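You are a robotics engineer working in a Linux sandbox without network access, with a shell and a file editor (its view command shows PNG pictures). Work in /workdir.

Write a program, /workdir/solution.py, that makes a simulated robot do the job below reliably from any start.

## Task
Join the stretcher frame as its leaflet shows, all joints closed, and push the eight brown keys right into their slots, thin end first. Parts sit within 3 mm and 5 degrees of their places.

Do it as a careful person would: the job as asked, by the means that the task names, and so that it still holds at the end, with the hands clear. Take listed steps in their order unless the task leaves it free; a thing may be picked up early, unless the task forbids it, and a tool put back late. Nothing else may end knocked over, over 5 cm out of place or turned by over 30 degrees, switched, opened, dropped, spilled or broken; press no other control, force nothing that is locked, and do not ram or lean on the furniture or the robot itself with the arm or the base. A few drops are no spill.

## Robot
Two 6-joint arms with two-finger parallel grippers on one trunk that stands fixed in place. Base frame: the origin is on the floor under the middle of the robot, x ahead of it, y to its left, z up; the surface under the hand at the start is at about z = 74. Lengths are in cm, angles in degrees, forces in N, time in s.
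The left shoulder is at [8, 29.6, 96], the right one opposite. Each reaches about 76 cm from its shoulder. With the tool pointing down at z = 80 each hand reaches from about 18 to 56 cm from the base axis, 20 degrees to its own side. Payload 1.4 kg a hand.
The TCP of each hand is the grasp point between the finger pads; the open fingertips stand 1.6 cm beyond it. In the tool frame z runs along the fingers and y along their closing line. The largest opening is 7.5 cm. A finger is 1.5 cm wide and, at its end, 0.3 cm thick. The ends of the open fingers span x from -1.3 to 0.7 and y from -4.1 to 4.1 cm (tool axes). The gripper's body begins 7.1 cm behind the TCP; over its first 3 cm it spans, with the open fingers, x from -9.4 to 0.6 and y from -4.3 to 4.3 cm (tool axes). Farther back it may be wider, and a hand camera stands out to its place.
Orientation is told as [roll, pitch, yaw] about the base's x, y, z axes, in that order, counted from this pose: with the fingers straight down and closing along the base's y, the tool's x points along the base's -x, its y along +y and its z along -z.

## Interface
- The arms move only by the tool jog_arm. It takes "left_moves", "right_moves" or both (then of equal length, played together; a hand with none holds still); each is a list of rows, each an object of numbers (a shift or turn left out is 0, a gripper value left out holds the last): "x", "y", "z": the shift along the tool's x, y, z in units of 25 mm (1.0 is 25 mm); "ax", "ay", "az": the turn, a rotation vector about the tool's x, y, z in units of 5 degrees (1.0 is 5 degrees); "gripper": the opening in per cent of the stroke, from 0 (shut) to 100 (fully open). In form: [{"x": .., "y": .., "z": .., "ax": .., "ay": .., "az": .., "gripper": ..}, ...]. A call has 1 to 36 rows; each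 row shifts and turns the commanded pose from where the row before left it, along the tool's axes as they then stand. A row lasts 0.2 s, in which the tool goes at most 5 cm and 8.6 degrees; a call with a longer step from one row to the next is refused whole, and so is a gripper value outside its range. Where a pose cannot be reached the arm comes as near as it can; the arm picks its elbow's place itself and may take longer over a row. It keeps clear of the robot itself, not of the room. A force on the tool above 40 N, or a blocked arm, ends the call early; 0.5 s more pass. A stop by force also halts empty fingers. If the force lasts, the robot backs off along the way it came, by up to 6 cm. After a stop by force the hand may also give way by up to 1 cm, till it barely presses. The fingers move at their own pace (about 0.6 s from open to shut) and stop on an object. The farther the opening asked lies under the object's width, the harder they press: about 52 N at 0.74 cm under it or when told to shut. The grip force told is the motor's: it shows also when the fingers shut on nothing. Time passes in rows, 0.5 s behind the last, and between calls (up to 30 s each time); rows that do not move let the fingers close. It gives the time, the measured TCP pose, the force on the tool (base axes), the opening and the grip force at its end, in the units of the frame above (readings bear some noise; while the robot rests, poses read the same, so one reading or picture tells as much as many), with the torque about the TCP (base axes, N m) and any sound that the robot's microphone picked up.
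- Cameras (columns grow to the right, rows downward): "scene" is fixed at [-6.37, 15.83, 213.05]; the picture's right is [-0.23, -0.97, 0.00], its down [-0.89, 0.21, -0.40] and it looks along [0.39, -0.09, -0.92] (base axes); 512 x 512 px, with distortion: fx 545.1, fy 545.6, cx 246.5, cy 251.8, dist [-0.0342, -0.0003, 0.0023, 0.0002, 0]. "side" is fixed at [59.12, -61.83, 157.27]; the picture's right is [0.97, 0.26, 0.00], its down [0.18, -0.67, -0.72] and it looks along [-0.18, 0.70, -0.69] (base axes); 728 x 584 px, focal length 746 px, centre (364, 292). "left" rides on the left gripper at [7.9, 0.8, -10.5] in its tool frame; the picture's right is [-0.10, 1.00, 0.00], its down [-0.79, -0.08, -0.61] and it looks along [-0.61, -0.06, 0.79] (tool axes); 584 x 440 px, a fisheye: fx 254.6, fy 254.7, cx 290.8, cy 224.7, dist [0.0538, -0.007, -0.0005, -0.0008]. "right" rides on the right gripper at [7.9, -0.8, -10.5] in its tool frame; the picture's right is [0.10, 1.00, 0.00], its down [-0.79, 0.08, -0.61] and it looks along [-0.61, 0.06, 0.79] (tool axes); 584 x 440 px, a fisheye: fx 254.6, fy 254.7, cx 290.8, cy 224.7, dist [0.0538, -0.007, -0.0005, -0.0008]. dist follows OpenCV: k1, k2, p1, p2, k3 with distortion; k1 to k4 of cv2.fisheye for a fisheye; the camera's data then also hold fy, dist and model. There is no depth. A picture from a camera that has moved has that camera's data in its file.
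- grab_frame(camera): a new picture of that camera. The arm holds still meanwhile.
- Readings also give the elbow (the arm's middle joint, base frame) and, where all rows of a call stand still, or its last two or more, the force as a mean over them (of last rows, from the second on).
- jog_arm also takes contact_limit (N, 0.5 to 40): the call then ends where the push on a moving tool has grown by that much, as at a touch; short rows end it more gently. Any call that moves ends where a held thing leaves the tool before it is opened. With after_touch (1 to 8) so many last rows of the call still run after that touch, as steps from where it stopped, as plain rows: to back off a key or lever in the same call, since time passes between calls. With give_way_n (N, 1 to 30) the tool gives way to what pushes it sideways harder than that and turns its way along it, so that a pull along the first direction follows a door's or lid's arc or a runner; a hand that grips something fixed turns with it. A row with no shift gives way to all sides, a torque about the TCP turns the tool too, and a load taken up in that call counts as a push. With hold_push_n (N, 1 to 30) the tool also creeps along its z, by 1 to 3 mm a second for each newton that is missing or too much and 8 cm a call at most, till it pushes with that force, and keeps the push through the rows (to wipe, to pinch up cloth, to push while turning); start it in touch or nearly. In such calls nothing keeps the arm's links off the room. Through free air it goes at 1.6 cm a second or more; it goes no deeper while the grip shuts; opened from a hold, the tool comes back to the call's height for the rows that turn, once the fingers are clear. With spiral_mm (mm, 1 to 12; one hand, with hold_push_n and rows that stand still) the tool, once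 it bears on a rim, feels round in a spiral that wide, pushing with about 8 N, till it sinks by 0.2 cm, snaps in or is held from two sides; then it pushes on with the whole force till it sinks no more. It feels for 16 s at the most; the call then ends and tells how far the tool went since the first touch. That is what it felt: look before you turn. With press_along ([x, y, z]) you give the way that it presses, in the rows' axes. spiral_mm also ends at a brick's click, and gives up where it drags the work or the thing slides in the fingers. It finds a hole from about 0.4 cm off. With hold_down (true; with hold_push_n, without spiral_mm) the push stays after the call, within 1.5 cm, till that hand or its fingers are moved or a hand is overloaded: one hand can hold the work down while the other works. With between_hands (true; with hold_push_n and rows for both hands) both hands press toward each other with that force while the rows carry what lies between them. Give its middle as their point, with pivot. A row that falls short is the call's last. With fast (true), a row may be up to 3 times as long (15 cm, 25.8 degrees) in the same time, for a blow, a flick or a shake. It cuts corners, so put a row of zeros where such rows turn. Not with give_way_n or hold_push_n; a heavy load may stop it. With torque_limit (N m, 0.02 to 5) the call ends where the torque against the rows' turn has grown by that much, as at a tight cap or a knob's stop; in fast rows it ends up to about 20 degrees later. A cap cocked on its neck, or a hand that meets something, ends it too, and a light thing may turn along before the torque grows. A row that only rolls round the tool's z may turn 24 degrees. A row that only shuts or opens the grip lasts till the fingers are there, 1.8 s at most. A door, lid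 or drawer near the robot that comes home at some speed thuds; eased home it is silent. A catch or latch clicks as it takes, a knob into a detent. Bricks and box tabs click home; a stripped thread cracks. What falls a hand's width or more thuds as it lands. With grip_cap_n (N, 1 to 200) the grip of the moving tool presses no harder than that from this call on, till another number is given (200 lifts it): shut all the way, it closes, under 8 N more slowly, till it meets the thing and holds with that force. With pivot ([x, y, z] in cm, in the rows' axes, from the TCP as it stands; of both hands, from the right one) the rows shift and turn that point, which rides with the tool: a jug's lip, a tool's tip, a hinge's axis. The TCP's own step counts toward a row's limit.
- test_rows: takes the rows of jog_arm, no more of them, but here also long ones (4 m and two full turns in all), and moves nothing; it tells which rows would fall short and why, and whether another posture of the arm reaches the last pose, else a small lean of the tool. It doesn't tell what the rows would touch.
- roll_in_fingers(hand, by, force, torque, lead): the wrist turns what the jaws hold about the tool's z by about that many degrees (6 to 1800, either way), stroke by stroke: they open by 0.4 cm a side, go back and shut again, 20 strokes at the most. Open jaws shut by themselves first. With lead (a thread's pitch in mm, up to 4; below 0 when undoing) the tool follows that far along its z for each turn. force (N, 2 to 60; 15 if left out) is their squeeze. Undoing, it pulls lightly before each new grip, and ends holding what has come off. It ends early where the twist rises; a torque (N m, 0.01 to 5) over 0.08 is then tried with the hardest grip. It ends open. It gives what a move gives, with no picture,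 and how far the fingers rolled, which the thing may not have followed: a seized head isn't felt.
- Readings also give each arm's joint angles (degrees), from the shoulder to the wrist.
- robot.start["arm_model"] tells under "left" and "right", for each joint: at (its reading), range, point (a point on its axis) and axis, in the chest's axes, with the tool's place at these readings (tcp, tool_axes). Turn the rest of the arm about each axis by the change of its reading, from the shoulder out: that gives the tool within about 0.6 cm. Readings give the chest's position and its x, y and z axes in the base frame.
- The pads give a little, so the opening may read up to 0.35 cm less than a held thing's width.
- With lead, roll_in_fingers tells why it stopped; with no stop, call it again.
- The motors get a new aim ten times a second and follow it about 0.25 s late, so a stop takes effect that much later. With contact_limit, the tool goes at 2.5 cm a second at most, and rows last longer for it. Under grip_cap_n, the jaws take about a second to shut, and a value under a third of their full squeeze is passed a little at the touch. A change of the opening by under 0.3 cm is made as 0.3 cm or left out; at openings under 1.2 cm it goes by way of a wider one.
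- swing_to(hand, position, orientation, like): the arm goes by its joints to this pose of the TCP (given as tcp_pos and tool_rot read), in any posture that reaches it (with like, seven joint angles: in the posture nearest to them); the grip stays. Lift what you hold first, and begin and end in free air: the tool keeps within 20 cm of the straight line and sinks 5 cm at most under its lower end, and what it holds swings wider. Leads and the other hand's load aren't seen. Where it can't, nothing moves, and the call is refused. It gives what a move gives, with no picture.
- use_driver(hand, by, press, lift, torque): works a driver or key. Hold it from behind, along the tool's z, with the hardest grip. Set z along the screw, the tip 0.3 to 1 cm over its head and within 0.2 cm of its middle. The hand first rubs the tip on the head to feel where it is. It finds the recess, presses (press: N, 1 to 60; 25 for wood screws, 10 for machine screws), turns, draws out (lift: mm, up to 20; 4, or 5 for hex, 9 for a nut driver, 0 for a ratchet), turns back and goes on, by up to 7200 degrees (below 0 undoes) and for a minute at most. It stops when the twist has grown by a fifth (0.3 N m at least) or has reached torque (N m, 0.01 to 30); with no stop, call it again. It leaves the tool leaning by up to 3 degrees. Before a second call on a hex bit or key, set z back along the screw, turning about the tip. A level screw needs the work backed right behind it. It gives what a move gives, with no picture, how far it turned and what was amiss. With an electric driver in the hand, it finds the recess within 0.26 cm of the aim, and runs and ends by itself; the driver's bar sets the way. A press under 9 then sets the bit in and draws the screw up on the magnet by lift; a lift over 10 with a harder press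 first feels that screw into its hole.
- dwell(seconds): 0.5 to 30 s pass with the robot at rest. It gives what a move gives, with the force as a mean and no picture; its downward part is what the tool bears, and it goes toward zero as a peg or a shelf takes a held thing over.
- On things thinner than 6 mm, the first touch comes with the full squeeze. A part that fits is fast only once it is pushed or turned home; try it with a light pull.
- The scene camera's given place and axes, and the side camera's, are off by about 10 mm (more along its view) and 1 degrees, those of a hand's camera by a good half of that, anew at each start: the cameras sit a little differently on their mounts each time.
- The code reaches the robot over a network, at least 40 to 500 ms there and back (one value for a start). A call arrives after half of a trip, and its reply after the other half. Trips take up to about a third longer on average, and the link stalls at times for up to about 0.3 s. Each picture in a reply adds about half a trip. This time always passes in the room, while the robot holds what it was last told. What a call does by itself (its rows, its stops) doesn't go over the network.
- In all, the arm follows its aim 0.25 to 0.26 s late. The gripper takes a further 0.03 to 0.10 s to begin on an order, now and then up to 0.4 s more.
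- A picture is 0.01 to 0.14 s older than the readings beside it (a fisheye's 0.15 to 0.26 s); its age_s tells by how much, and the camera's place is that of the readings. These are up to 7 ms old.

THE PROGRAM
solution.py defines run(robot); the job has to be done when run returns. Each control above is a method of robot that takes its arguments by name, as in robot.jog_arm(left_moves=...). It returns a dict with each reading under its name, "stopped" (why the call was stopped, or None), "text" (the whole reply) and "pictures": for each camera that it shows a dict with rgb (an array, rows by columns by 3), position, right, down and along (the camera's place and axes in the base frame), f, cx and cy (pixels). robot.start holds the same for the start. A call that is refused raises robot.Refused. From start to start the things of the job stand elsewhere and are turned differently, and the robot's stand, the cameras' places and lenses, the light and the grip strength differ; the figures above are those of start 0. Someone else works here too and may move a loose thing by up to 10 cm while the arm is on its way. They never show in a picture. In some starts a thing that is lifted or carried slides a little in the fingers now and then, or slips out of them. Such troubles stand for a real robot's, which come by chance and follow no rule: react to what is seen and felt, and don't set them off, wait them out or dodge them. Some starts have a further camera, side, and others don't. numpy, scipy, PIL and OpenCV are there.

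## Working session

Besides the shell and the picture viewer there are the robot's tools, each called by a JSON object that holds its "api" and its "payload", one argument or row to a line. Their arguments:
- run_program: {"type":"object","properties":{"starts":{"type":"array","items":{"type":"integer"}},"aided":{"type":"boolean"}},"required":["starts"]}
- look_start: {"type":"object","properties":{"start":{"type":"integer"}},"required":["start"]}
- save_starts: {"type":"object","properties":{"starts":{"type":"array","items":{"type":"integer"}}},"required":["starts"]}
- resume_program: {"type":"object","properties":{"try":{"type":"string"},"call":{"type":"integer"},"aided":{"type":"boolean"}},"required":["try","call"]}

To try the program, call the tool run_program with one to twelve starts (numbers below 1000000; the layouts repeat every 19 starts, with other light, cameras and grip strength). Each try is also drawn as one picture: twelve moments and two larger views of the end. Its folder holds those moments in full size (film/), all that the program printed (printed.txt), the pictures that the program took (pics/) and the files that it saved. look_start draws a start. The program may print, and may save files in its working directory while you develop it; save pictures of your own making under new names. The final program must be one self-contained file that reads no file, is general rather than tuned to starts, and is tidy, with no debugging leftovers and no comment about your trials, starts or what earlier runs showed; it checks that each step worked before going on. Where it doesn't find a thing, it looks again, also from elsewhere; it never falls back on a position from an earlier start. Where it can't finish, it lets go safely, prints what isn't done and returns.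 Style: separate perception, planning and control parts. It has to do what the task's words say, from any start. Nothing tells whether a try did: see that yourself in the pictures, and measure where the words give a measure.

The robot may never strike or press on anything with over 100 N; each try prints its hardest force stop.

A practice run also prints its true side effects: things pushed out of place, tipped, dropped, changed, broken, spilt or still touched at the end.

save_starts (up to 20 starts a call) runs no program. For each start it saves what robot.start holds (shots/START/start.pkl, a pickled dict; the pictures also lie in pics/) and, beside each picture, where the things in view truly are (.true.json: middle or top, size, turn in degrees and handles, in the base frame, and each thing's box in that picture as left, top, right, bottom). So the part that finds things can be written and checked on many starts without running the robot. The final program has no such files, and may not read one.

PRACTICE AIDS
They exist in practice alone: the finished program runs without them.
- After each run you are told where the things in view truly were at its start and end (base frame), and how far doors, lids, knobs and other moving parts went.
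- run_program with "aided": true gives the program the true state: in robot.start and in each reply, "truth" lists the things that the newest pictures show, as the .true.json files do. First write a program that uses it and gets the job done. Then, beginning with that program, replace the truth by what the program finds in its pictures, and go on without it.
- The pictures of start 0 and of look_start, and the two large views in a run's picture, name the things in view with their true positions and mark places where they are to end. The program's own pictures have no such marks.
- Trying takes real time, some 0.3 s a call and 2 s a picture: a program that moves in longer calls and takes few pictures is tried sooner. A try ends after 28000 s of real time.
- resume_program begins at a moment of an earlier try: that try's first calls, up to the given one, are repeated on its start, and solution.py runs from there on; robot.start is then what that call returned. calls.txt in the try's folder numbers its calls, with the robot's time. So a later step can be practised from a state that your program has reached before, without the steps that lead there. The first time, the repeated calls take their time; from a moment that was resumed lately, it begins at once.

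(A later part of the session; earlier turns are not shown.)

```bash
cd /workdir && ls -la . src dev && cat build.sh && wc -l src/* && cat src/10_geometry.py src/15_kinematics.py src/20_shapes.py
```

```text
.:
total 108
drwxr-xr-x 10 agent agent  4096 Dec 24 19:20 .
drwxr-xr-x 22 root  root   4096 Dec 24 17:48 ..
-rwxr-xr-x  1 agent agent   173 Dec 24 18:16 build.sh
drwxr-xr-x  2 agent agent  4096 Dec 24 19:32 dev
-rw-r--r--  1 agent agent   878 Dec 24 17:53 lay.py
drwxr-xr-x  2 agent agent  4096 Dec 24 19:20 pics
drwxr-xr-x  2 agent agent  4096 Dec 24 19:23 recs
drwxr-xr-x 45 agent agent  4096 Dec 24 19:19 runs
drwxr-xr-x 21 agent agent  4096 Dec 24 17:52 shots
-rw-r--r--  1 agent agent 53720 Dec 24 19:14 solution.py
drwxr-xr-x  2 agent agent  4096 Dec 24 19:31 src
drwxr-xr-x  2 agent agent  4096 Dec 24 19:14 src_old
drwxr-xr-x  3 agent agent  4096 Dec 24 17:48 start0

dev:
total 188
drwxr-xr-x  2 agent agent 4096 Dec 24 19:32 .
drwxr-xr-x 10 agent agent 4096 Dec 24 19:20 ..
-rw-r--r--  1 agent agent 1905 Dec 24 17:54 base.py
-rw-r--r--  1 agent agent  606 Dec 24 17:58 crop.py
-rw-r--r--  1 agent agent 2676 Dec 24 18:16 devtools.py
-rw-r--r--  1 agent agent  947 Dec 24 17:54 ex1.py
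-rw-r--r--  1 agent agent  749 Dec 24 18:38 ex10.py
-rw-r--r--  1 agent agent 2541 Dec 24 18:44 ex11.py
-rw-r--r--  1 agent agent 2050 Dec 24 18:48 ex12.py
-rw-r--r--  1 agent agent 2876 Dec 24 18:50 ex13.py
-rw-r--r--  1 agent agent 2704 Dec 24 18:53 ex14.py
-rw-r--r--  1 agent agent 2612 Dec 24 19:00 ex15.py
-rw-r--r--  1 agent agent  806 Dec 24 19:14 ex16.py
-rw-r--r--  1 agent agent 1145 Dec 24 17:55 ex2.py
-rw-r--r--  1 agent agent 2037 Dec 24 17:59 ex3.py
-rw-r--r--  1 agent agent 2597 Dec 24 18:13 ex4.py
-rw-r--r--  1 agent agent 3072 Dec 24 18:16 ex5.py
-rw-r--r--  1 agent agent  823 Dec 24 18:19 ex6.py
-rw-r--r--  1 agent agent 3543 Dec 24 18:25 ex7.py
-rw-r--r--  1 agent agent 1902 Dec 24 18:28 ex8.py
-rw-r--r--  1 agent agent 1473 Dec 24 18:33 ex9.py
-rw-r--r--  1 agent agent 1078 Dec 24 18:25 exlib.py
-rw-r--r--  1 agent agent 1230 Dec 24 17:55 kin.py
-rw-r--r--  1 agent agent 2350 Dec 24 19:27 lib.py
-rw-r--r--  1 agent agent 3135 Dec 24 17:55 lib0.py
-rw-r--r--  1 agent agent  635 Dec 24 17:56 mont.py
-rw-r--r--  1 agent agent 1730 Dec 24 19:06 plotlay.py
-rw-r--r--  1 agent agent  554 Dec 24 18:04 t1.py
-rw-r--r--  1 agent agent  800 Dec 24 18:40 t10.py
-rw-r--r--  1 agent agent  695 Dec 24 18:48 t11.py
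-rw-r--r--  1 agent agent 1423 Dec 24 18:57 t12.py
-rw-r--r--  1 agent agent 2167 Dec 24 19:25 t13.py
-rw-r--r--  1 agent agent 1006 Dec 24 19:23 t14.py
-rw-r--r--  1 agent agent 2471 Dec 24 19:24 t15.py
-rw-r--r--  1 agent agent 1359 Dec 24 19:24 t16.py
-rw-r--r--  1 agent agent  979 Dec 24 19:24 t17.py
-rw-r--r--  1 agent agent  664 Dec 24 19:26 t18.py
-rw-r--r--  1 agent agent  388 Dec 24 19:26 t19.py
-rw-r--r--  1 agent agent  805 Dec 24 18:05 t2.py
-rw-r--r--  1 agent agent  584 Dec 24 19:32 t20.py
-rw-r--r--  1 agent agent 1230 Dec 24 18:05 t3.py
-rw-r--r--  1 agent agent 3467 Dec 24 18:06 t4.py
-rw-r--r--  1 agent agent 2503 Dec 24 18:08 t5.py
-rw-r--r--  1 agent agent 1583 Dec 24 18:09 t6.py
-rw-r--r--  1 agent agent 2089 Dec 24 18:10 t7.py
-rw-r--r--  1 agent agent  558 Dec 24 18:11 t8.py
-rw-r--r--  1 agent agent  412 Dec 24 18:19 t9.py

src:
total 116
drwxr-xr-x  2 agent agent  4096 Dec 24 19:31 .
drwxr-xr-x 10 agent agent  4096 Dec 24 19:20 ..
-rw-r--r--  1 agent agent  3823 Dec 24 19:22 10_geometry.py
-rw-r--r--  1 agent agent  3514 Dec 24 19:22 15_kinematics.py
-rw-r--r--  1 agent agent  6129 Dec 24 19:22 20_shapes.py
-rw-r--r--  1 agent agent 15232 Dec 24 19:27 30_edges.py
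-rw-r--r--  1 agent agent  6593 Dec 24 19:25 35_search.py
-rw-r--r--  1 agent agent 15742 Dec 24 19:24 40_world.py
-rw-r--r--  1 agent agent  9187 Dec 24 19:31 45_eyes.py
-rw-r--r--  1 agent agent  7276 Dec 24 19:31 50_holds.py
-rw-r--r--  1 agent agent  8256 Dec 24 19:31 55_space.py
-rw-r--r--  1 agent agent 12727 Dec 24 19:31 60_plan.py
-rw-r--r--  1 agent agent  3629 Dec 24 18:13 70_arm.py
#!/bin/bash
# build.sh [dev files...] : src + dev files -> solution.py
cd /workdir; cat src/*.py "$@" > solution.py; python3 -m py_compile solution.py && rm -rf __pycache__
  137 src/10_geometry.py
   61 src/15_kinematics.py
  132 src/20_shapes.py
  290 src/30_edges.py
  132 src/35_search.py
  319 src/40_world.py
  176 src/45_eyes.py
  152 src/50_holds.py
  145 src/55_space.py
  220 src/60_plan.py
   80 src/70_arm.py
 1844 total
"""Join a stretcher frame and key its corners with two arms.

Lengths are in cm, angles in degrees, forces in N. Poses are 4 x 4 matrices in the base frame.
The file has five parts: geometry, perception, planning, control and the job itself.
"""
import functools
import itertools
from collections import namedtuple

import cv2
import numpy as np
from scipy.ndimage import maximum_filter1d
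from scipy.spatial.transform import Rotation

HANDS = ("left", "right")


class Setback(Exception):
    """A step did not go as meant; the job looks again and plans anew."""


# ======================================================================================
# Geometry
# ======================================================================================

TABLE_Z = 74.0
UP = np.array([0.0, 0.0, 1.0])
TOOL_DOWN = np.diag([-1.0, 1.0, -1.0])


def rot(vector):
    """Rotation matrix of a rotation vector in degrees."""
    return cv2.Rodrigues(np.radians(np.asarray(vector, float)))[0]


def rot_vector(matrix):
    return Rotation.from_matrix(matrix).as_rotvec(degrees=True)


def pose(position=(0, 0, 0), matrix=None):
    out = np.eye(4)
    out[:3, 3] = position
    if matrix is not None:
        out[:3, :3] = matrix
    return out


def flat(x, y, z, yaw=0.0):
    """Level poses at points, turned about the vertical."""
    x, y, z, yaw = np.broadcast_arrays(x, y, z, np.radians(yaw))
    out = np.tile(np.eye(4), x.shape + (1, 1))
    out[..., 0, 0] = out[..., 1, 1] = np.cos(yaw)
    out[..., 1, 0], out[..., 0, 1] = np.sin(yaw), -np.sin(yaw)
    out[..., :3, 3] = np.stack([x, y, z], -1)
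    return out


def inverse(p):
    return pose(-p[:3, :3].T @ p[:3, 3], p[:3, :3].T)


def apply(poses, points):
    """The points as each of the poses places them."""
    moved = np.asarray(points, float) @ np.swapaxes(poses[..., :3, :3], -1, -2)
    return moved + (poses[..., :3, 3] if np.ndim(points) == 1 else poses[..., None, :3, 3])


def shifted(poses, offset):
    out = np.array(poses)
    out[..., :3, 3] += offset
    return out


def nudged(p, step):
    """The pose shifted by step[:3] and turned about its own origin by step[3:]."""
    return pose(p[:3, 3] + step[:3], rot(step[3:]) @ p[:3, :3])


def difference(a, b):
    """The step that nudges b onto a."""
    return np.r_[a[:3, 3] - b[:3, 3], rot_vector(a[:3, :3] @ b[:3, :3].T)]


def yaw_of(p):
    return np.degrees(np.arctan2(p[1, 0], p[0, 0]))


def level(p, z):
    """The level pose under or over this one."""
    return flat(p[0, 3], p[1, 3], z, yaw_of(p))


def wrap(angle, period=360.0):
    return (angle + period / 2) % period - period / 2


def unit(v):
    return v / (np.linalg.norm(v, axis=-1, keepdims=True) + 1e-12)


def norm(v):
    return float(np.linalg.norm(v))


def lattice(*axes):
    """All combinations of the values on the axes, as rows."""
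    return np.stack(np.meshgrid(*axes, indexing="ij"), -1).reshape(-1, len(axes)).astype(float)


def spread_of(*deviations):
    return np.diag(np.square(deviations, dtype=float))


def lever(offset):
    """How a step of one frame moves a frame that is fixed to it at this offset."""
    out = np.eye(6)
    out[:3, 3:] = np.radians(np.cross(np.eye(3), offset).T)
    return out


def both(matrix):
    """A rotation acting on the shift and on the turn of a step."""
    return np.kron(np.eye(2), matrix)


def angle_about(axis, a, b):
    """The signed angles from a to b about an axis."""
    return np.degrees(np.arctan2(np.cross(a, b) @ axis, (a * b).sum(-1) - (a @ axis) * (b @ axis)))


def turned(vectors, axis, angles):
    """Each vector turned about the axis by its own angle."""
    angles = np.radians(angles)[..., None]
    along = (vectors @ axis)[..., None] * axis
    return along + (vectors - along) * np.cos(angles) + np.cross(axis, vectors) * np.sin(angles)


class Kinematics:
    """One arm's six joints, from the model that the robot gives."""

    def __init__(self, model, chest):
        used = [i for i, axis in enumerate(model["axis"]) if np.any(axis)]
        self.used = used
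        self.at, self.range = np.array(model["at"])[used], np.array(model["range"])[used]
        self.axes = unit(np.array(model["axis"])[used]) @ chest[:3, :3].T
        self.points = apply(chest, np.array(model["point"])[used])
        tool_axes = Rotation.from_matrix(np.array(model["tool_axes"]).T).as_matrix()
        self.tool = chest @ pose(model["tcp"], tool_axes)
        self.base = self.points[0]
        roll = self.axes[5]
        wrist = self.points[5] + roll * ((self.points[4] - self.points[5]) @ roll)
        self.wrist_in_tool = apply(inverse(self.tool), wrist)
        self.roll_in_tool = self.tool[:3, :3].T @ roll
        self.radial = unit(np.cross(self.axes[1], UP))
        self.chain = [self.in_plane(p) for p in (*self.points[1:4], wrist)]

    def in_plane(self, points):
        """Points as complex numbers in the plane of the unswung arm."""
        return (points - self.base) @ self.radial + 1j * points[..., 2]

    def forward(self, joints):
        """The tool's pose, and each joint's axis and a point on it."""
        whole, axes, points = np.eye(4), [], []
        for axis, point, turn in zip(self.axes, self.points, joints - self.at):
            axes.append(whole[:3, :3] @ axis)
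            points.append(apply(whole, point))
            matrix = rot(axis * turn)
            whole = whole @ pose(point - matrix @ point, matrix)
        return whole @ self.tool, np.array(axes), np.array(points)

    def solve(self, tools):
        """The joint angles for poses. Beyond the arm's reach the elbow's angle runs on into the negative."""
        offset = apply(tools, self.wrist_in_tool) - self.base
        swing = angle_about(self.axes[0], self.radial, offset)
        offset, roll, side = (turned(v, self.axes[0], -swing)
                              for v in (offset, tools[..., :3, :3] @ self.roll_in_tool, tools[..., :3, 0]))
        pitch = angle_about(self.axes[1], self.axes[5], roll)
        shoulder, elbow, hinge, wrist = self.chain
        reach = self.in_plane(offset + self.base) + (hinge - wrist) * np.exp(-1j * np.radians(pitch)) - shoulder
        upper, fore = abs(elbow - shoulder), abs(hinge - elbow)
        cosine = (abs(reach) ** 2 + upper ** 2 - fore ** 2) / (2 * upper * abs(reach))
        upper_arm = upper * np.exp(1j * (np.angle(reach) + np.arccos(np.clip(cosine, -1, 1))))
        first = -np.degrees(np.angle(upper_arm / (elbow - shoulder)))
        second = -np.degrees(np.angle((reach - upper_arm) / (hinge - elbow)))
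        roll, side = (turned(v, self.axes[1], -pitch) for v in (roll, side))
        lean = angle_about(self.axes[4], self.axes[5], roll)
        twist = angle_about(self.axes[5], self.tool[:3, 0], turned(side, self.axes[4], -lean))
        joints = wrap(self.at + np.stack([swing, first, second - first, pitch - second, lean, twist], -1))
        joints[..., 2] -= 8 * np.maximum(abs(reach) - upper - fore, 0)
        return joints

    def margin(self, joints):
        """Degrees left to the nearest joint limit. A nearly straight arm sways, so the elbow has a limit of its own."""
        room = np.minimum(joints - self.range[:, 0], self.range[:, 1] - joints)
        room[..., 2] = np.minimum((joints[..., 2] - 38.0) / 2, self.range[2, 1] - joints[..., 2])
        return room.min(-1)


# ======================================================================================
# Perception: shapes of the parts
# ======================================================================================

BENCH, WOOD, WOOD_SIDE, BROWN, HOLE, FINGER, UNKNOWN = range(7)

BAR_HEIGHT, BAR_WIDTH, BRACE_WIDTH = 3.4, 3.2, 2.6
LONG_HALF, SHORT_HALF, TENON_LENGTH = 20.0, 6.8, 2.2
TENON_WIDTH, TENON_HEIGHT, CHAMFER = 2.2, 1.0, 0.2
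CORNER_AT = LONG_HALF - BAR_WIDTH / 2
LONG_SLOT_AT, SHORT_SLOT_AT = 13.2, 3.2
MORTISE_DARK, SLOT_DARK = (2.28, 1.0), (1.54, 0.53)      # the part of each opening that looks dark
KEY_HALF, KEY_THICK, KEY_HEAD, KEY_TIP, KEY_BEVEL = 2.49, 0.5, 1.82, 1.14, 0.14
RACK_HALF, RACK_PLATE, RACK_TOP = (11.0, 7.5), 0.4, 1.62
RAIL_AT, RAIL_WIDTH, RAIL_HALF = 4.0, 2.52, 10.5
BAR_Z, BAR_TOP = TABLE_Z + BAR_HEIGHT / 2, TABLE_Z + BAR_HEIGHT
# Sections of a finger: tool z, from x, to x, inner and outer face counted from the pad.
FINGER_SECTIONS = ((-5.2, -6.55, 0.82, 0.37, 2.32), (-1.12, -2.8, 0.75, 0.05, 0.72),
                   (1.6, -0.52, 0.7, 0.0, 0.28))

BLOCK_FACES = ((0, 1, 3, 2), (4, 5, 7, 6), (0, 1, 5, 4), (2, 3, 7, 6), (0, 2, 6, 4), (1, 3, 7, 5))
BLOCK_EDGES = [(tuple(sorted(set(f) & set(g))), (i, j))
               for (i, f), (j, g) in itertools.combinations(enumerate(BLOCK_FACES), 2)
               if len(set(f) & set(g)) == 2]


def loft(sections):
    """Convex blocks between rectangles (x, y0, y1, z0, z1) that follow each other along x."""
    rings = [[(x, y, z) for y in (y0, y1) for z in (z0, z1)] for x, y0, y1, z0, z1 in sections]
    return [np.array(a + b, float) for a, b in zip(rings, rings[1:])]


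def box(x0, x1, y0, y1, z0, z1):
    return loft([(x0, y0, y1, z0, z1), (x1, y0, y1, z0, z1)])


def taper(sections):
    """Like loft, for centred rectangles (x, width, height)."""
    return loft([(x, -w / 2, w / 2, -h / 2, h / 2) for x, w, h in sections])


class Shape:
    """Convex blocks with a material each, and points along their edges."""

    def __init__(self, groups, spacing=0.2):
        self.corners = np.array([b for blocks, _ in groups for b in blocks])
        self.material = np.array([m for blocks, m in groups for _ in blocks])
        quads = self.corners[:, np.array(BLOCK_FACES)]
        normal = unit(np.cross(quads[:, :, 2] - quads[:, :, 0], quads[:, :, 3] - quads[:, :, 1]))
        outward = quads.mean(2) - self.corners.mean(1)[:, None]
        self.normal = normal * np.sign((normal * outward).sum(-1, keepdims=True))
        self.offset = (self.normal * quads.mean(2)).sum(-1)
        rows = []
        for block, corners in enumerate(self.corners):
            for (a, b), faces in BLOCK_EDGES:
                length = norm(corners[b] - corners[a])
                count = int(round(length / spacing))
                rows += [(block, a, b, *faces, k, (k + 0.5) / count) for k in range(count)]
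        rows = np.array(rows)
        block, a, b, face_a, face_b, self.rank = rows[:, :6].astype(int).T
        start, end = self.corners[block, a], self.corners[block, b]
        self.points = start + rows[:, 6:] * (end - start)
        self.tangents = unit(end - start)
        self.sides = np.stack([self.normal[block, face_a], self.normal[block, face_b]], 1)
        self.spacing = spacing
        self.half = np.abs(self.corners).max((0, 1))
        self.holes = self.corners[self.material == HOLE].mean(1)


def hole(at, size):
    """A dark opening in a bar's inner face; its lower lip is lit."""
    width, height = size
    return box(at - width / 2, at + width / 2, BAR_WIDTH / 2 - 0.02, BAR_WIDTH / 2 + 0.003,
               0.055 - height / 2, 0.055 + height / 2)


def long_shape():
    """x runs along the bar, y out of the face with the mortises, z up."""
    holes = hole(0, MORTISE_DARK)
    for s in (-1, 1):
        holes += hole(s * CORNER_AT, MORTISE_DARK) + hole(s * LONG_SLOT_AT, SLOT_DARK)
    body = taper([(-LONG_HALF, BAR_WIDTH, BAR_HEIGHT), (LONG_HALF, BAR_WIDTH, BAR_HEIGHT)])
    return Shape([(body, WOOD), (holes, HOLE)])


def short_shape(width, slots):
    """x runs along the bar, y out of the face with the key slots, z up."""
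    blocks = taper([(-SHORT_HALF, width, BAR_HEIGHT), (SHORT_HALF, width, BAR_HEIGHT)])
    w, h, end = TENON_WIDTH, TENON_HEIGHT, SHORT_HALF + TENON_LENGTH
    holes = []
    for s in (-1, 1):
        blocks += taper([(s * SHORT_HALF, w, h), (s * (end - CHAMFER), w, h),
                         (s * end, w - 2 * CHAMFER, h - 2 * CHAMFER)])
        if slots:
            holes += hole(s * SHORT_SLOT_AT, SLOT_DARK)
    return Shape([(blocks, WOOD), (holes, HOLE)])


def key_shape():
    """x points to the thin end, z up."""
    return Shape([(taper([(-KEY_HALF, KEY_HEAD, KEY_THICK), (KEY_HALF - KEY_BEVEL, KEY_TIP, KEY_THICK),
                          (KEY_HALF, KEY_TIP - 2.4 * KEY_BEVEL, KEY_THICK - 2 * KEY_BEVEL)]), BROWN)], 0.1)


def rack_shape():
    """x runs along the rails; the origin lies on the bench."""
    blocks = box(-RACK_HALF[0], RACK_HALF[0], -RACK_HALF[1], RACK_HALF[1], 0, RACK_PLATE)
    for y in (-RAIL_AT, RAIL_AT):
        blocks += box(-RAIL_HALF, RAIL_HALF, y - RAIL_WIDTH / 2, y + RAIL_WIDTH / 2, RACK_PLATE, RACK_TOP)
    return Shape([(blocks, WOOD)])


LONG, SHORT, BRACE = long_shape(), short_shape(BAR_WIDTH, True), short_shape(BRACE_WIDTH, False)
KEY, RACK = key_shape(), rack_shape()


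@functools.cache
def gripper_shape(opening, margin=0.0):
    """The fingers and the gripper's body in the tool frame."""
    fingers = []
    for s in (-1, 1):
        rings = [(z + margin, x0 - margin, x1 + margin, s * (opening / 2 + inner - margin),
                  s * (opening / 2 + outer + margin)) for z, x0, x1, inner, outer in FINGER_SECTIONS]
        fingers += [b[:, [1, 2, 0]] for b in loft(rings)]
    base = FINGER_SECTIONS[0][0] + 0.3
    reach = max(opening / 2 + 3.0, 5.2)
    roots = [box(-9.4, 1.0, *sorted((s * (opening / 2 - 0.1), s * (opening / 2 + 3.0))), -7.0, base)[0]
             for s in (-1, 1)]
    body = box(-9.4, 1.2, -reach, reach, -20.0, -5.9)
    return Shape([(fingers, FINGER), (roots + body, UNKNOWN)], 0.1)
```

```bash
cd /workdir && cat src/40_world.py src/45_eyes.py
```

```text
# ======================================================================================
# Perception: one Kalman filter over the arms' errors, the fixed camera and the parts
# ======================================================================================


class Thing(Body):
    """A part that the filter follows. While a hand holds it, grip is its pose in that tool's frame."""

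    def __init__(self, shape, state):
        super().__init__(shape, None)
        self.state = state
        self.lost = True
        self.holder = self.grip = None
        self.facing = 0.0       # evidence that its holes face the way that its pose says
        self.narrow = 0.0       # evidence that it is the brace
        self.stamp = 0.0        # evidence that it bears the stamp


class HandModel:
    """Where a tool truly is, as a linear function of unknown joint offsets, sag, play and mounting errors."""

    SPREAD = np.concatenate([[0.8, 0.8, 0.8, 1.6, 1.6, 1.6],      # joint offsets
                             [0.05, 0.06, 0.3, 0.3],              # sag under gravity
                             [0.04] * 6,                          # play
                             [0.15, 0.15, 0.15, 0.3, 0.3, 0.3],   # tool
                             [1.0, 1.0, 0.3, 0.2, 0.2, 0.9],      # arm's base
                             [0.06, 0.06],                        # link lengths
                             [0.05, 0.05, 0.04, 0.1, 0.1, 0.1]])  # what changes from place to place

    def __init__(self, kinematics):
        self.kinematics = kinematics
        self.values = np.zeros(len(self.SPREAD))
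        self.values[10:16] = -0.06
        self.play = np.zeros(6)
        self.joints = self.reading = self.state = None
        self.mount = self.lens = None
        self.opening = 7.5

    def follow(self, joints):
        """Notes on which side of its play each joint lies."""
        if self.joints is not None:
            self.play = np.clip(self.play + (joints - self.joints) / 0.1, -1, 1)
        self.joints = joints

    def effects(self, reading, joints):
        _, axes, points = self.kinematics.forward(joints)
        tcp, matrix = reading[:3, 3], reading[:3, :3]
        turns = np.vstack([np.radians(np.cross(axes, tcp - points).T), axes.T])
        loads = (((points[1] + points[2]) / 2, 1.3, 1), ((points[2] + points[3]) / 2, 1.0, 2),
                 (points[4], 0.6, 3), (apply(reading, (-4, 0, -10)), 1.0, 5))
        torque = [sum(mass * axes[j] @ np.cross(centre - points[j], -0.0981 * UP)
                      for centre, mass, last in loads if j <= last) for j in range(1, 5)]
        links = np.vstack([unit(np.diff(points[1:4], axis=0)).T, np.zeros((3, 2))])
        return np.hstack([turns, turns[:, 1:5] * torque, turns * self.play, both(matrix),
                          lever(tcp - points[0]), links, np.eye(6)])

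    @property
    def tool(self):
        return nudged(self.reading, self.effects(self.reading, self.joints) @ self.values)

    def tool_at(self, joints):
        reading = self.kinematics.forward(joints)[0]
        return nudged(reading, self.effects(reading, joints) @ self.values)

    def reading_for(self, tool):
        """The reading at which the tool will truly have this pose."""
        reading = tool
        for _ in range(3):
            joints = self.kinematics.solve(reading)
            joints[2] = max(joints[2], 20.0)
            reading = nudged(tool, -self.effects(reading, joints) @ self.values)
        return reading

    def joints_for(self, tools):
        """About the joint angles that will be read at these true poses."""
        base = self.kinematics.base
        stand = nudged(pose(base), self.values[22:28]) @ pose(-base)
        mount = nudged(pose(), self.values[16:22])
        return self.kinematics.solve(inverse(stand) @ tools @ inverse(mount)) - self.values[:6]

    def margins(self, tools):
        return self.kinematics.margin(self.joints_for(tools))

    def bulk(self):
        """Rough shapes of the whole arm, to know what it hides from other cameras."""
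        _, _, points = self.kinematics.forward(self.joints)
        tool = self.tool
        bodies = [Body(gripper_shape(round(self.opening, 1), 0.3), tool, traced=False),
                  Body(WRIST_SHAPE, tool, traced=False)]
        for a, b in zip(points[1:3], points[2:4]):
            x = unit(b - a)
            y = unit(np.cross(UP, x))
            bodies.append(Body(LINK_SHAPE, pose((a + b) / 2, np.stack([x, y, np.cross(x, y)], 1)), traced=False))
        return bodies


WRIST_SHAPE = Shape([(box(-11, 2, -6, 6, -28, -12) + box(0, 10, -2.5, 2.5, -16, -8.5), UNKNOWN)], 5.0)
LINK_SHAPE = Shape([(box(-17, 17, -4.5, 4.5, -5, 5), UNKNOWN)], 5.0)


class World:
    """What is believed about the arms and the parts, with one joint covariance."""

    def __init__(self, start):
        self.covariance = np.zeros((0, 0))
        chest = pose(start["chest position"], Rotation.from_matrix(np.array(start["chest axes"]).T).as_matrix())
        self.hands = {name: HandModel(Kinematics(start["arm_model"][name], chest)) for name in HANDS}
        for hand in self.hands.values():
            hand.state = self.extend(spread_of(*hand.SPREAD))
        self.scene_pose = View(start["pictures"]["scene"]).pose
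        self.scene_state = self.extend(spread_of(0.8, 0.8, 1.3, 0.7, 0.7, 0.7))
        self.all = [Thing(shape, self.extend(np.zeros((6, 6))))
                    for shape in [RACK] + [LONG] * 2 + [SHORT] * 3 + [KEY] * 8]
        self.rack, self.longs, self.pieces, self.keys = self.all[0], self.all[1:3], self.all[3:6], self.all[6:]
        self.read(start)
        for name in HANDS:
            self.calibrate_mount(name, start["pictures"][name])

    @property
    def things(self):
        return [thing for thing in self.all if not thing.lost]

    def extend(self, block):
        old, new = len(self.covariance), len(block)
        self.covariance = np.pad(self.covariance, (0, new))
        self.covariance[old:, old:] = block
        return slice(old, old + new)

    def read(self, readings):
        """Takes in the readings after a move."""
        for name, hand in self.hands.items():
            turn = Rotation.from_euler("xyz", readings[name + "_tool_rot"], degrees=True).as_matrix()
            reading = pose(readings[name + "_tcp_pos"], turn @ TOOL_DOWN)
            if hand.reading is not None:
                step = difference(reading, hand.reading)
                kept = np.exp(-norm(step[:3]) / 8 - norm(step[3:]) / 25)
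                local = slice(hand.state.stop - 6, hand.state.stop)
                hand.values[-6:] *= kept
                self.covariance[local] *= kept
                self.covariance[:, local] *= kept
                self.covariance[local, local] += (1 - kept ** 2) * spread_of(*hand.SPREAD[-6:])
            joints = hand.kinematics.solve(reading)
            if joints[2] < 22:
                joints = np.array(readings[name + "_joint angles"])[hand.kinematics.used]
            hand.reading, hand.opening = reading, readings[name + "_grip_width"]
            hand.follow(joints)
        self.carry()

    def carry(self):
        for thing in self.things:
            if thing.holder:
                thing.pose = thing.holder.tool @ thing.grip

    def through_hand(self, hand, point):
        """How the state moves a frame that rides on a tool."""
        rows = np.zeros((6, len(self.covariance)))
        rows[:, hand.state] = lever(point - hand.tool[:3, 3]) @ hand.effects(hand.reading, hand.joints)
        return rows

    def dependence(self, thing):
        """How the state moves a thing."""
        if thing.holder is None:
            return np.eye(len(self.covariance))[thing.state]
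        rows = self.through_hand(thing.holder, thing.pose[:3, 3])
        rows[:, thing.state] = both(thing.holder.tool[:3, :3])
        return rows

    def deviation(self, thing):
        rows = self.dependence(thing)
        return np.sqrt(np.diag(rows @ self.covariance @ rows.T))

    def restate(self, thing, rows):
        change = np.eye(len(self.covariance))
        change[thing.state] = rows
        self.covariance = change @ self.covariance @ change.T

    def attach(self, things, hand):
        for thing in things:
            rows = self.dependence(thing) - self.through_hand(hand, thing.pose[:3, 3])
            self.restate(thing, both(hand.tool[:3, :3].T) @ rows)
            thing.holder, thing.grip = hand, inverse(hand.tool) @ thing.pose

    def detach(self, things):
        for thing in things:
            if thing.holder:
                self.restate(thing, self.dependence(thing))
                thing.holder = thing.grip = None

    def loosen(self, things, spread, frame=None):
        """The things may have moved together by this spread, told in a frame (else about their middle)."""
        if frame is None:
            frame = pose(np.mean([t.pose[:3, 3] for t in things], 0))
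        effect = np.zeros((len(self.covariance), 6))
        for thing in things:
            axes = thing.holder.tool[:3, :3].T if thing.holder else np.eye(3)
            effect[thing.state] = both(axes) @ lever(thing.pose[:3, 3] - frame[:3, 3]) @ both(frame[:3, :3])
        self.covariance += effect @ spread_of(*spread) @ effect.T

    def put(self, thing, where, spread):
        """Forgets what was known of a loose thing's pose and takes this one."""
        self.covariance[thing.state] = self.covariance[:, thing.state] = 0
        self.covariance[thing.state, thing.state] = spread_of(*spread)
        thing.pose, thing.holder, thing.grip, thing.lost = where, None, None, False

    def correct(self, step):
        for hand in self.hands.values():
            hand.values += step[hand.state]
        self.scene_pose = nudged(self.scene_pose, step[self.scene_state])
        for thing in self.things:
            if thing.holder:
                thing.grip = nudged(thing.grip, step[thing.state])
            else:
                thing.pose = nudged(thing.pose, step[thing.state])
        self.carry()

    def measure(self, rows, surprise, spread):
        """Takes in a direct measurement: rows times the state's error is surprise."""
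        gain = self.covariance @ rows.T @ np.linalg.inv(rows @ self.covariance @ rows.T + spread_of(*spread))
        self.covariance = self.covariance - gain @ rows @ self.covariance
        self.correct(gain @ surprise)

    def rest(self, things, height=BAR_Z):
        """These things lie level at this height."""
        for thing in things:
            surprise = difference(level(thing.pose, height), thing.pose)[2:5]
            self.measure(self.dependence(thing)[2:5], surprise, (0.005, 0.05, 0.05))

    def calibrate_mount(self, name, picture):
        """Finds how the hand's camera sits on the tool from the outline of the fingers."""
        hand, view = self.hands[name], View(picture)
        fingers = Body(gripper_shape(round(hand.opening, 1)), inverse(view.pose) @ hand.reading, rides=True)
        fit(view, [fingers], [fingers], spread_of(0.5, 0.5, 0.7, 0.3, 0.3, 0.3), (25, 15, 8, 4, 2, 2))
        hand.mount, hand.lens = inverse(fingers.pose), view

    def view_of(self, camera, picture):
        """The picture as a view, with the bodies that hide things from it."""
        view = View(picture)
        view.hand, view.colours = self.hands.get(camera), Colours(view)
        view.covers = [body for name, hand in self.hands.items() if name != camera for body in hand.bulk()]
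        if view.hand:
            fingers = gripper_shape(round(view.hand.opening, 1), 0.05)
            view.covers.append(Body(fingers, inverse(view.hand.mount), rides=True, traced=False))
        self.update(view)
        return view

    def update(self, view):
        """Gives a view its camera's pose, how the state moves that, and the bodies, all as now believed."""
        if view.hand:
            view.pose = view.hand.tool @ view.hand.mount
            view.rows = self.through_hand(view.hand, view.pose[:3, 3])
        else:
            view.pose, view.rows = self.scene_pose, np.eye(len(self.covariance))[self.scene_state]
        view.bodies = self.things + view.covers

    def first_guess(self, view):
        """The camera's pose, searched for widely if it is only roughly known against the things."""
        loose = [thing for thing in self.things if not thing.holder]
        pivot = view.hand.tool[:3, 3] if view.hand else view.pose[:3, 3]
        sways = []
        for thing in loose:
            rows = (lever(pivot - view.pose[:3, 3]) @ view.rows
                    - lever(pivot - thing.pose[:3, 3]) @ self.dependence(thing))
            sways.append(np.sqrt(np.diag(rows @ self.covariance @ rows.T)))
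        sway = np.min(sways, 0) if sways else np.zeros(6)
        if not view.hand or sway.max() < 0.5:
            return view.pose
        return inverse(align(view, view.bodies, loose, 1.3 * sway, pivot)) @ view.pose

    def observe(self, view, things):
        """Takes in what a view shows of these things. Gives those that should show but don't fit."""
        self.update(view)
        believed = {thing: thing.pose for thing in [view] + self.things}
        guess = view.pose = self.first_guess(view)
        for thing in self.things:
            thing.traced = thing in things
        counts = np.bincount(Outline(view, view.bodies).body, minlength=len(view.bodies)) if things else ()
        seen = [thing for thing, count in zip(self.things, counts) if count >= 6]
        misfits, eased = [], []
        while seen:
            for thing in self.things:
                thing.traced = thing in seen
            view.pose, free = guess, [view] + seen
            rows = np.vstack([view.rows] + [self.dependence(thing) for thing in seen])
            noise = np.array((0.012, 0.012, 0.008, 0.08, 0.08, 0.08)) * (1 if view.hand else 4)
            prior = rows @ self.covariance @ rows.T + spread_of(*[0.01] * 3, *[0.03] * 3, *np.tile(noise, len(seen)))
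            after, view.outline = fit(view, view.bodies, free, prior, (12, 8, 5, 3, 2) if view.hand else (5, 3, 2, 2),
                                      [believed[thing] for thing in free])
            step = np.concatenate([difference(thing.pose, believed[thing]) for thing in free])
            for thing in seen:
                thing.pose = believed[thing]
            poor = [thing for thing in seen if thing.share < (0.55 if view.hand else 0.35)]
            moved = self.most_moved(seen, prior, step)
            if poor:
                misfits += poor
                seen = [thing for thing in seen if thing not in poor]
            elif moved and moved not in eased:
                eased.append(moved)
                self.loosen([moved], (0.3, 0.3, 0.3, 3, 3, 3) if moved.holder else (0.5, 0.5, 0, 0, 0, 3))
            else:
                gain = self.covariance @ rows.T @ np.linalg.inv(prior)
                self.covariance = self.covariance - gain @ (prior - after) @ gain.T
                self.covariance = (self.covariance + self.covariance.T) / 2
                self.correct(gain @ step)
                break
        view.seen += seen
        self.update(view)
        return misfits

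    @staticmethod
    def most_moved(things, prior, step):
        """The thing, if any, whose own motion explains a surprise far beyond what the prior allows."""
        weights = np.linalg.inv(prior)
        pull, gains = weights @ step, []
        for k, thing in enumerate(things, 1):
            own = 6 * k + (np.arange(6) if thing.holder else np.array([0, 1, 5]))
            gains.append(pull[own] @ np.linalg.solve(weights[np.ix_(own, own)], pull[own]))
        return things[int(np.argmax(gains))] if max(gains) > 40 else None


# ======================================================================================
# Perception: the bench's free area, and keeping every part in sight
# ======================================================================================

CELL = 0.25
MAP_X, MAP_Y = np.arange(5, 100, CELL), np.arange(-70, 80, CELL)
SURE_HEIGHT, TALLEST = 79.5, 93.0       # an unknown thing is taken to reach the first, and may reach the second
KEY_HEIGHTS = KEY_THICK / 2 + np.array([TABLE_Z + RACK_TOP, TABLE_Z, BAR_TOP, TABLE_Z + RACK_PLATE])


def cells_of(points):
    """Index of the map's cells under points."""
    return tuple(np.clip(((points[..., k] - axis[0]) / CELL + 0.5).astype(np.int32), 0, len(axis) - 1)
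                 for k, axis in enumerate((MAP_X, MAP_Y)))


class Terrain:
    """Where the bench is bare, and how high the things that aren't the job's may reach, from a scene picture."""

    def __init__(self, view, things):
        bare = (view.colours.bench > 0.5) | (cv2.dilate(silhouette(view, things), disc(3)) > 0)
        bare = cv2.morphologyEx(bare.astype(np.uint8), cv2.MORPH_CLOSE, disc(3))
        bare = cv2.morphologyEx(bare, cv2.MORPH_OPEN, disc(3)) * view.usable
        self.top = np.full((len(MAP_X), len(MAP_Y)), TALLEST, np.float32)
        for z in (90, 87, 84, 82, SURE_HEIGHT, TABLE_Z):
            self.top[overhead(view, bare, MAP_X, MAP_Y, z) > 0.5] = z
        green = overhead(view, view.colours.bench, MAP_X, MAP_Y, TABLE_Z) > 0.5
        green = cv2.morphologyEx(green.astype(np.uint8), cv2.MORPH_OPEN, disc(2))
        columns = green.sum(0) * CELL > 15
        ys, starts = MAP_Y[columns], MAP_X[green.argmax(0)[columns]]
        lines = lattice(np.arange(10, 45, 0.2), np.linspace(-0.06, 0.06, 25))
        votes = np.exp(-((lines[:, :1] + lines[:, 1:] * ys - starts) / 0.3) ** 2).sum(1)
        front, slope = lines[votes.argmax()]
        inward = MAP_X[:, None] - front - slope * MAP_Y
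        self.bench = (self.top == TABLE_Z) & (inward > 0) & (MAP_Y > ys.min()) & (MAP_Y < ys.max())
        self.top[inward < 1.5] = TABLE_Z


class Eyes:
    """Takes pictures, keeps the world up to date with them and finds parts that are not where they were."""

    def __init__(self, robot):
        self.robot, self.world = robot, World(robot.start)
        self.terrain = None

    def look(self, camera):
        world = self.world
        view = world.view_of(camera, self.robot.grab_frame(camera=camera)["pictures"][camera])
        misfits = world.observe(view, world.things)
        found = [thing for thing in misfits if self.follow(view, thing)]
        found += self.find_lost(view)
        if found:
            world.observe(view, found)
        self.tell_apart(view)
        return view

    def survey(self):
        """Looks at the whole bench from the fixed camera."""
        view = self.look("scene")
        if self.terrain is None or not any(thing.lost for thing in self.world.all):
            self.terrain = Terrain(view, self.world.things)

    def follow(self, view, thing):
        """Tries for a thing that doesn't fit its place whether it lies close by; it is lost if it is plainly gone."""
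        if thing.holder:
            self.world.loosen([thing], (0.5, 0.2, 0.5, 5, 8, 5), thing.holder.tool)
            return True
        if thing.shown < 15 or not (view.hand or absent(view, thing)):
            return False
        body = snapped(view, thing.shape, thing.pose, [b for b in view.bodies if b is not thing])
        if view.hand and body.share > 0.7 and body.matched >= 15:
            self.world.loosen([thing], (0.5, 0.5, 0, 0, 0, 4))
            thing.pose = body.pose
            return True
        if thing.shape is not RACK and absent(view, thing):
            thing.lost = True
            self.world.update(view)
        return False

    def find_lost(self, view):
        """Searches a picture for the lost things: near their last place, or all over the bench."""
        found = []
        for group in ([self.world.rack], self.world.longs, self.world.pieces, self.world.keys):
            lost = [thing for thing in group if thing.lost]
            if not lost:
                continue
            if group is self.world.keys and not self.world.rack.lost and all(key.pose is None for key in lost):
                centre, radius = self.world.rack.pose[:3, 3], 12
            elif view.hand:
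                centre, radius = apply(view.pose, (0, 0, view.pose[2, 3] - TABLE_Z)), 22
            else:
                centre, radius = np.array([52.0, 8.0]), 50
            for body in sorted(self.sightings(view, lost[0].shape, centre, radius), key=lambda b: -b.merit):
                if lost and self.may_lie(body.shape, body.pose):
                    thing = min(lost, key=lambda t: 0 if t.pose is None else norm(t.pose[:2, 3] - body.pose[:2, 3]))
                    self.adopt(view, thing, body)
                    found.append(thing)
                    lost.remove(thing)
        return found

    def sightings(self, view, shape, centre, radius):
        """Yields the bodies of this kind that a picture shows beside those that are accounted for."""
        heights = KEY_HEIGHTS if shape is KEY else [TABLE_Z if shape is RACK else BAR_Z]
        shapes = (SHORT, BRACE) if shape in (SHORT, BRACE) else (shape,)
        for height in heights:
            for rough in itertools.islice(search(view, shapes[0], height, view.bodies, centre, radius), 14):
                if not self.may_lie(shape, rough):
                    continue
                body = max((snapped(view, kind, rough @ flat(0, 0, 0, end), view.bodies)
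                            for kind in shapes for end in ((0, 180) if shape is KEY else (0,))), key=lambda b: b.merit)
                if body.merit > (0.5 if view.hand else 0.25 if shape is RACK else 0.4) and body.matched >= 8:
                    yield body

    def may_lie(self, shape, where):
        """Whether there is room for a thing at this pose and, for a key, something for it to lie on."""
        spine = apply(where, lattice(np.linspace(-0.7, 0.7, 9) * shape.half[0], [0], [0]))
        support = TABLE_Z
        for other in self.world.things:
            local = np.abs(apply(inverse(other.pose), spine))
            over = (local[:, :2] < other.shape.half[:2]).all(1) & (other.holder is None)
            if over.any() and (shape is not KEY or other.shape is KEY):
                return False
            if over[4]:
                on_rail = abs(local[4, 1] - RAIL_AT) < RAIL_WIDTH / 2
                support = TABLE_Z + (RACK_TOP if on_rail else RACK_PLATE) if other.shape is RACK else BAR_TOP
        if shape is not KEY:
            return True
        ring = cells_of(apply(where, lattice((-2.5, 0, 2.5), (-2, 2), [0])))
        if support == TABLE_Z and (self.terrain is None or self.terrain.bench[ring].mean() < 0.8):
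            return False
        return abs(where[2, 3] - KEY_THICK / 2 - support) < 0.1

    def adopt(self, view, thing, body):
        """Takes a body that was found in a picture for a lost thing."""
        where = body.pose
        if thing.pose is not None and thing.shape is not KEY and where[:3, 0] @ thing.pose[:3, 0] < 0:
            where = where @ flat(0, 0, 0, 180)
        rough = 3.0 if thing.pose is None else 1.5
        askew = (0.3, 4, 4) if thing.shape is KEY and thing.pose is not None else (0.003, 0.02, 0.02)
        if thing.pose is None:
            thing.shape = body.shape
        self.world.put(thing, where, (rough, rough, *askew, 6))
        thing.facing = 0.0
        self.world.update(view)

    def tell_apart(self, view):
        """Gathers evidence on which bar is stamped, which piece is the brace and where the holes face."""
        world = self.world
        seen = [thing for thing in view.seen if not thing.holder and not thing.lost]
        for bar in set(seen) & set(world.longs):
            bar.stamp = max(bar.stamp, stamp_cue(view, bar))
        if not self.brace_known():
            for piece in set(seen) & set(world.pieces):
                others = [body for body in view.bodies if body is not piece]
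                brace, short = (snapped(view, shape, piece.pose, others) for shape in (BRACE, SHORT))
                piece.narrow += (brace.merit - short.merit) * min(short.shown / 100, 1)
            for piece in world.pieces:
                shape = BRACE if piece is max(world.pieces, key=lambda p: p.narrow) else SHORT
                if shape is not piece.shape and not piece.lost:
                    world.loosen([piece], (0.3, 0.3, 0, 0, 0, 1))
                piece.shape = shape
        for bar in seen:
            if view.hand and bar.shape in (LONG, SHORT):
                bar.facing = min(bar.facing + hole_cue(view, bar), 8.0)
                if bar.facing < 0:
                    bar.pose, bar.facing = bar.pose @ flat(0, 0, 0, 180), -bar.facing

    def brace_known(self):
        second, first = sorted(piece.narrow for piece in self.world.pieces)[1:]
        return first - second > 0.8

    def stamp_known(self):
        other, stamped = sorted(bar.stamp for bar in self.world.longs)
        return stamped > 0.025 and stamped > 2 * other
```

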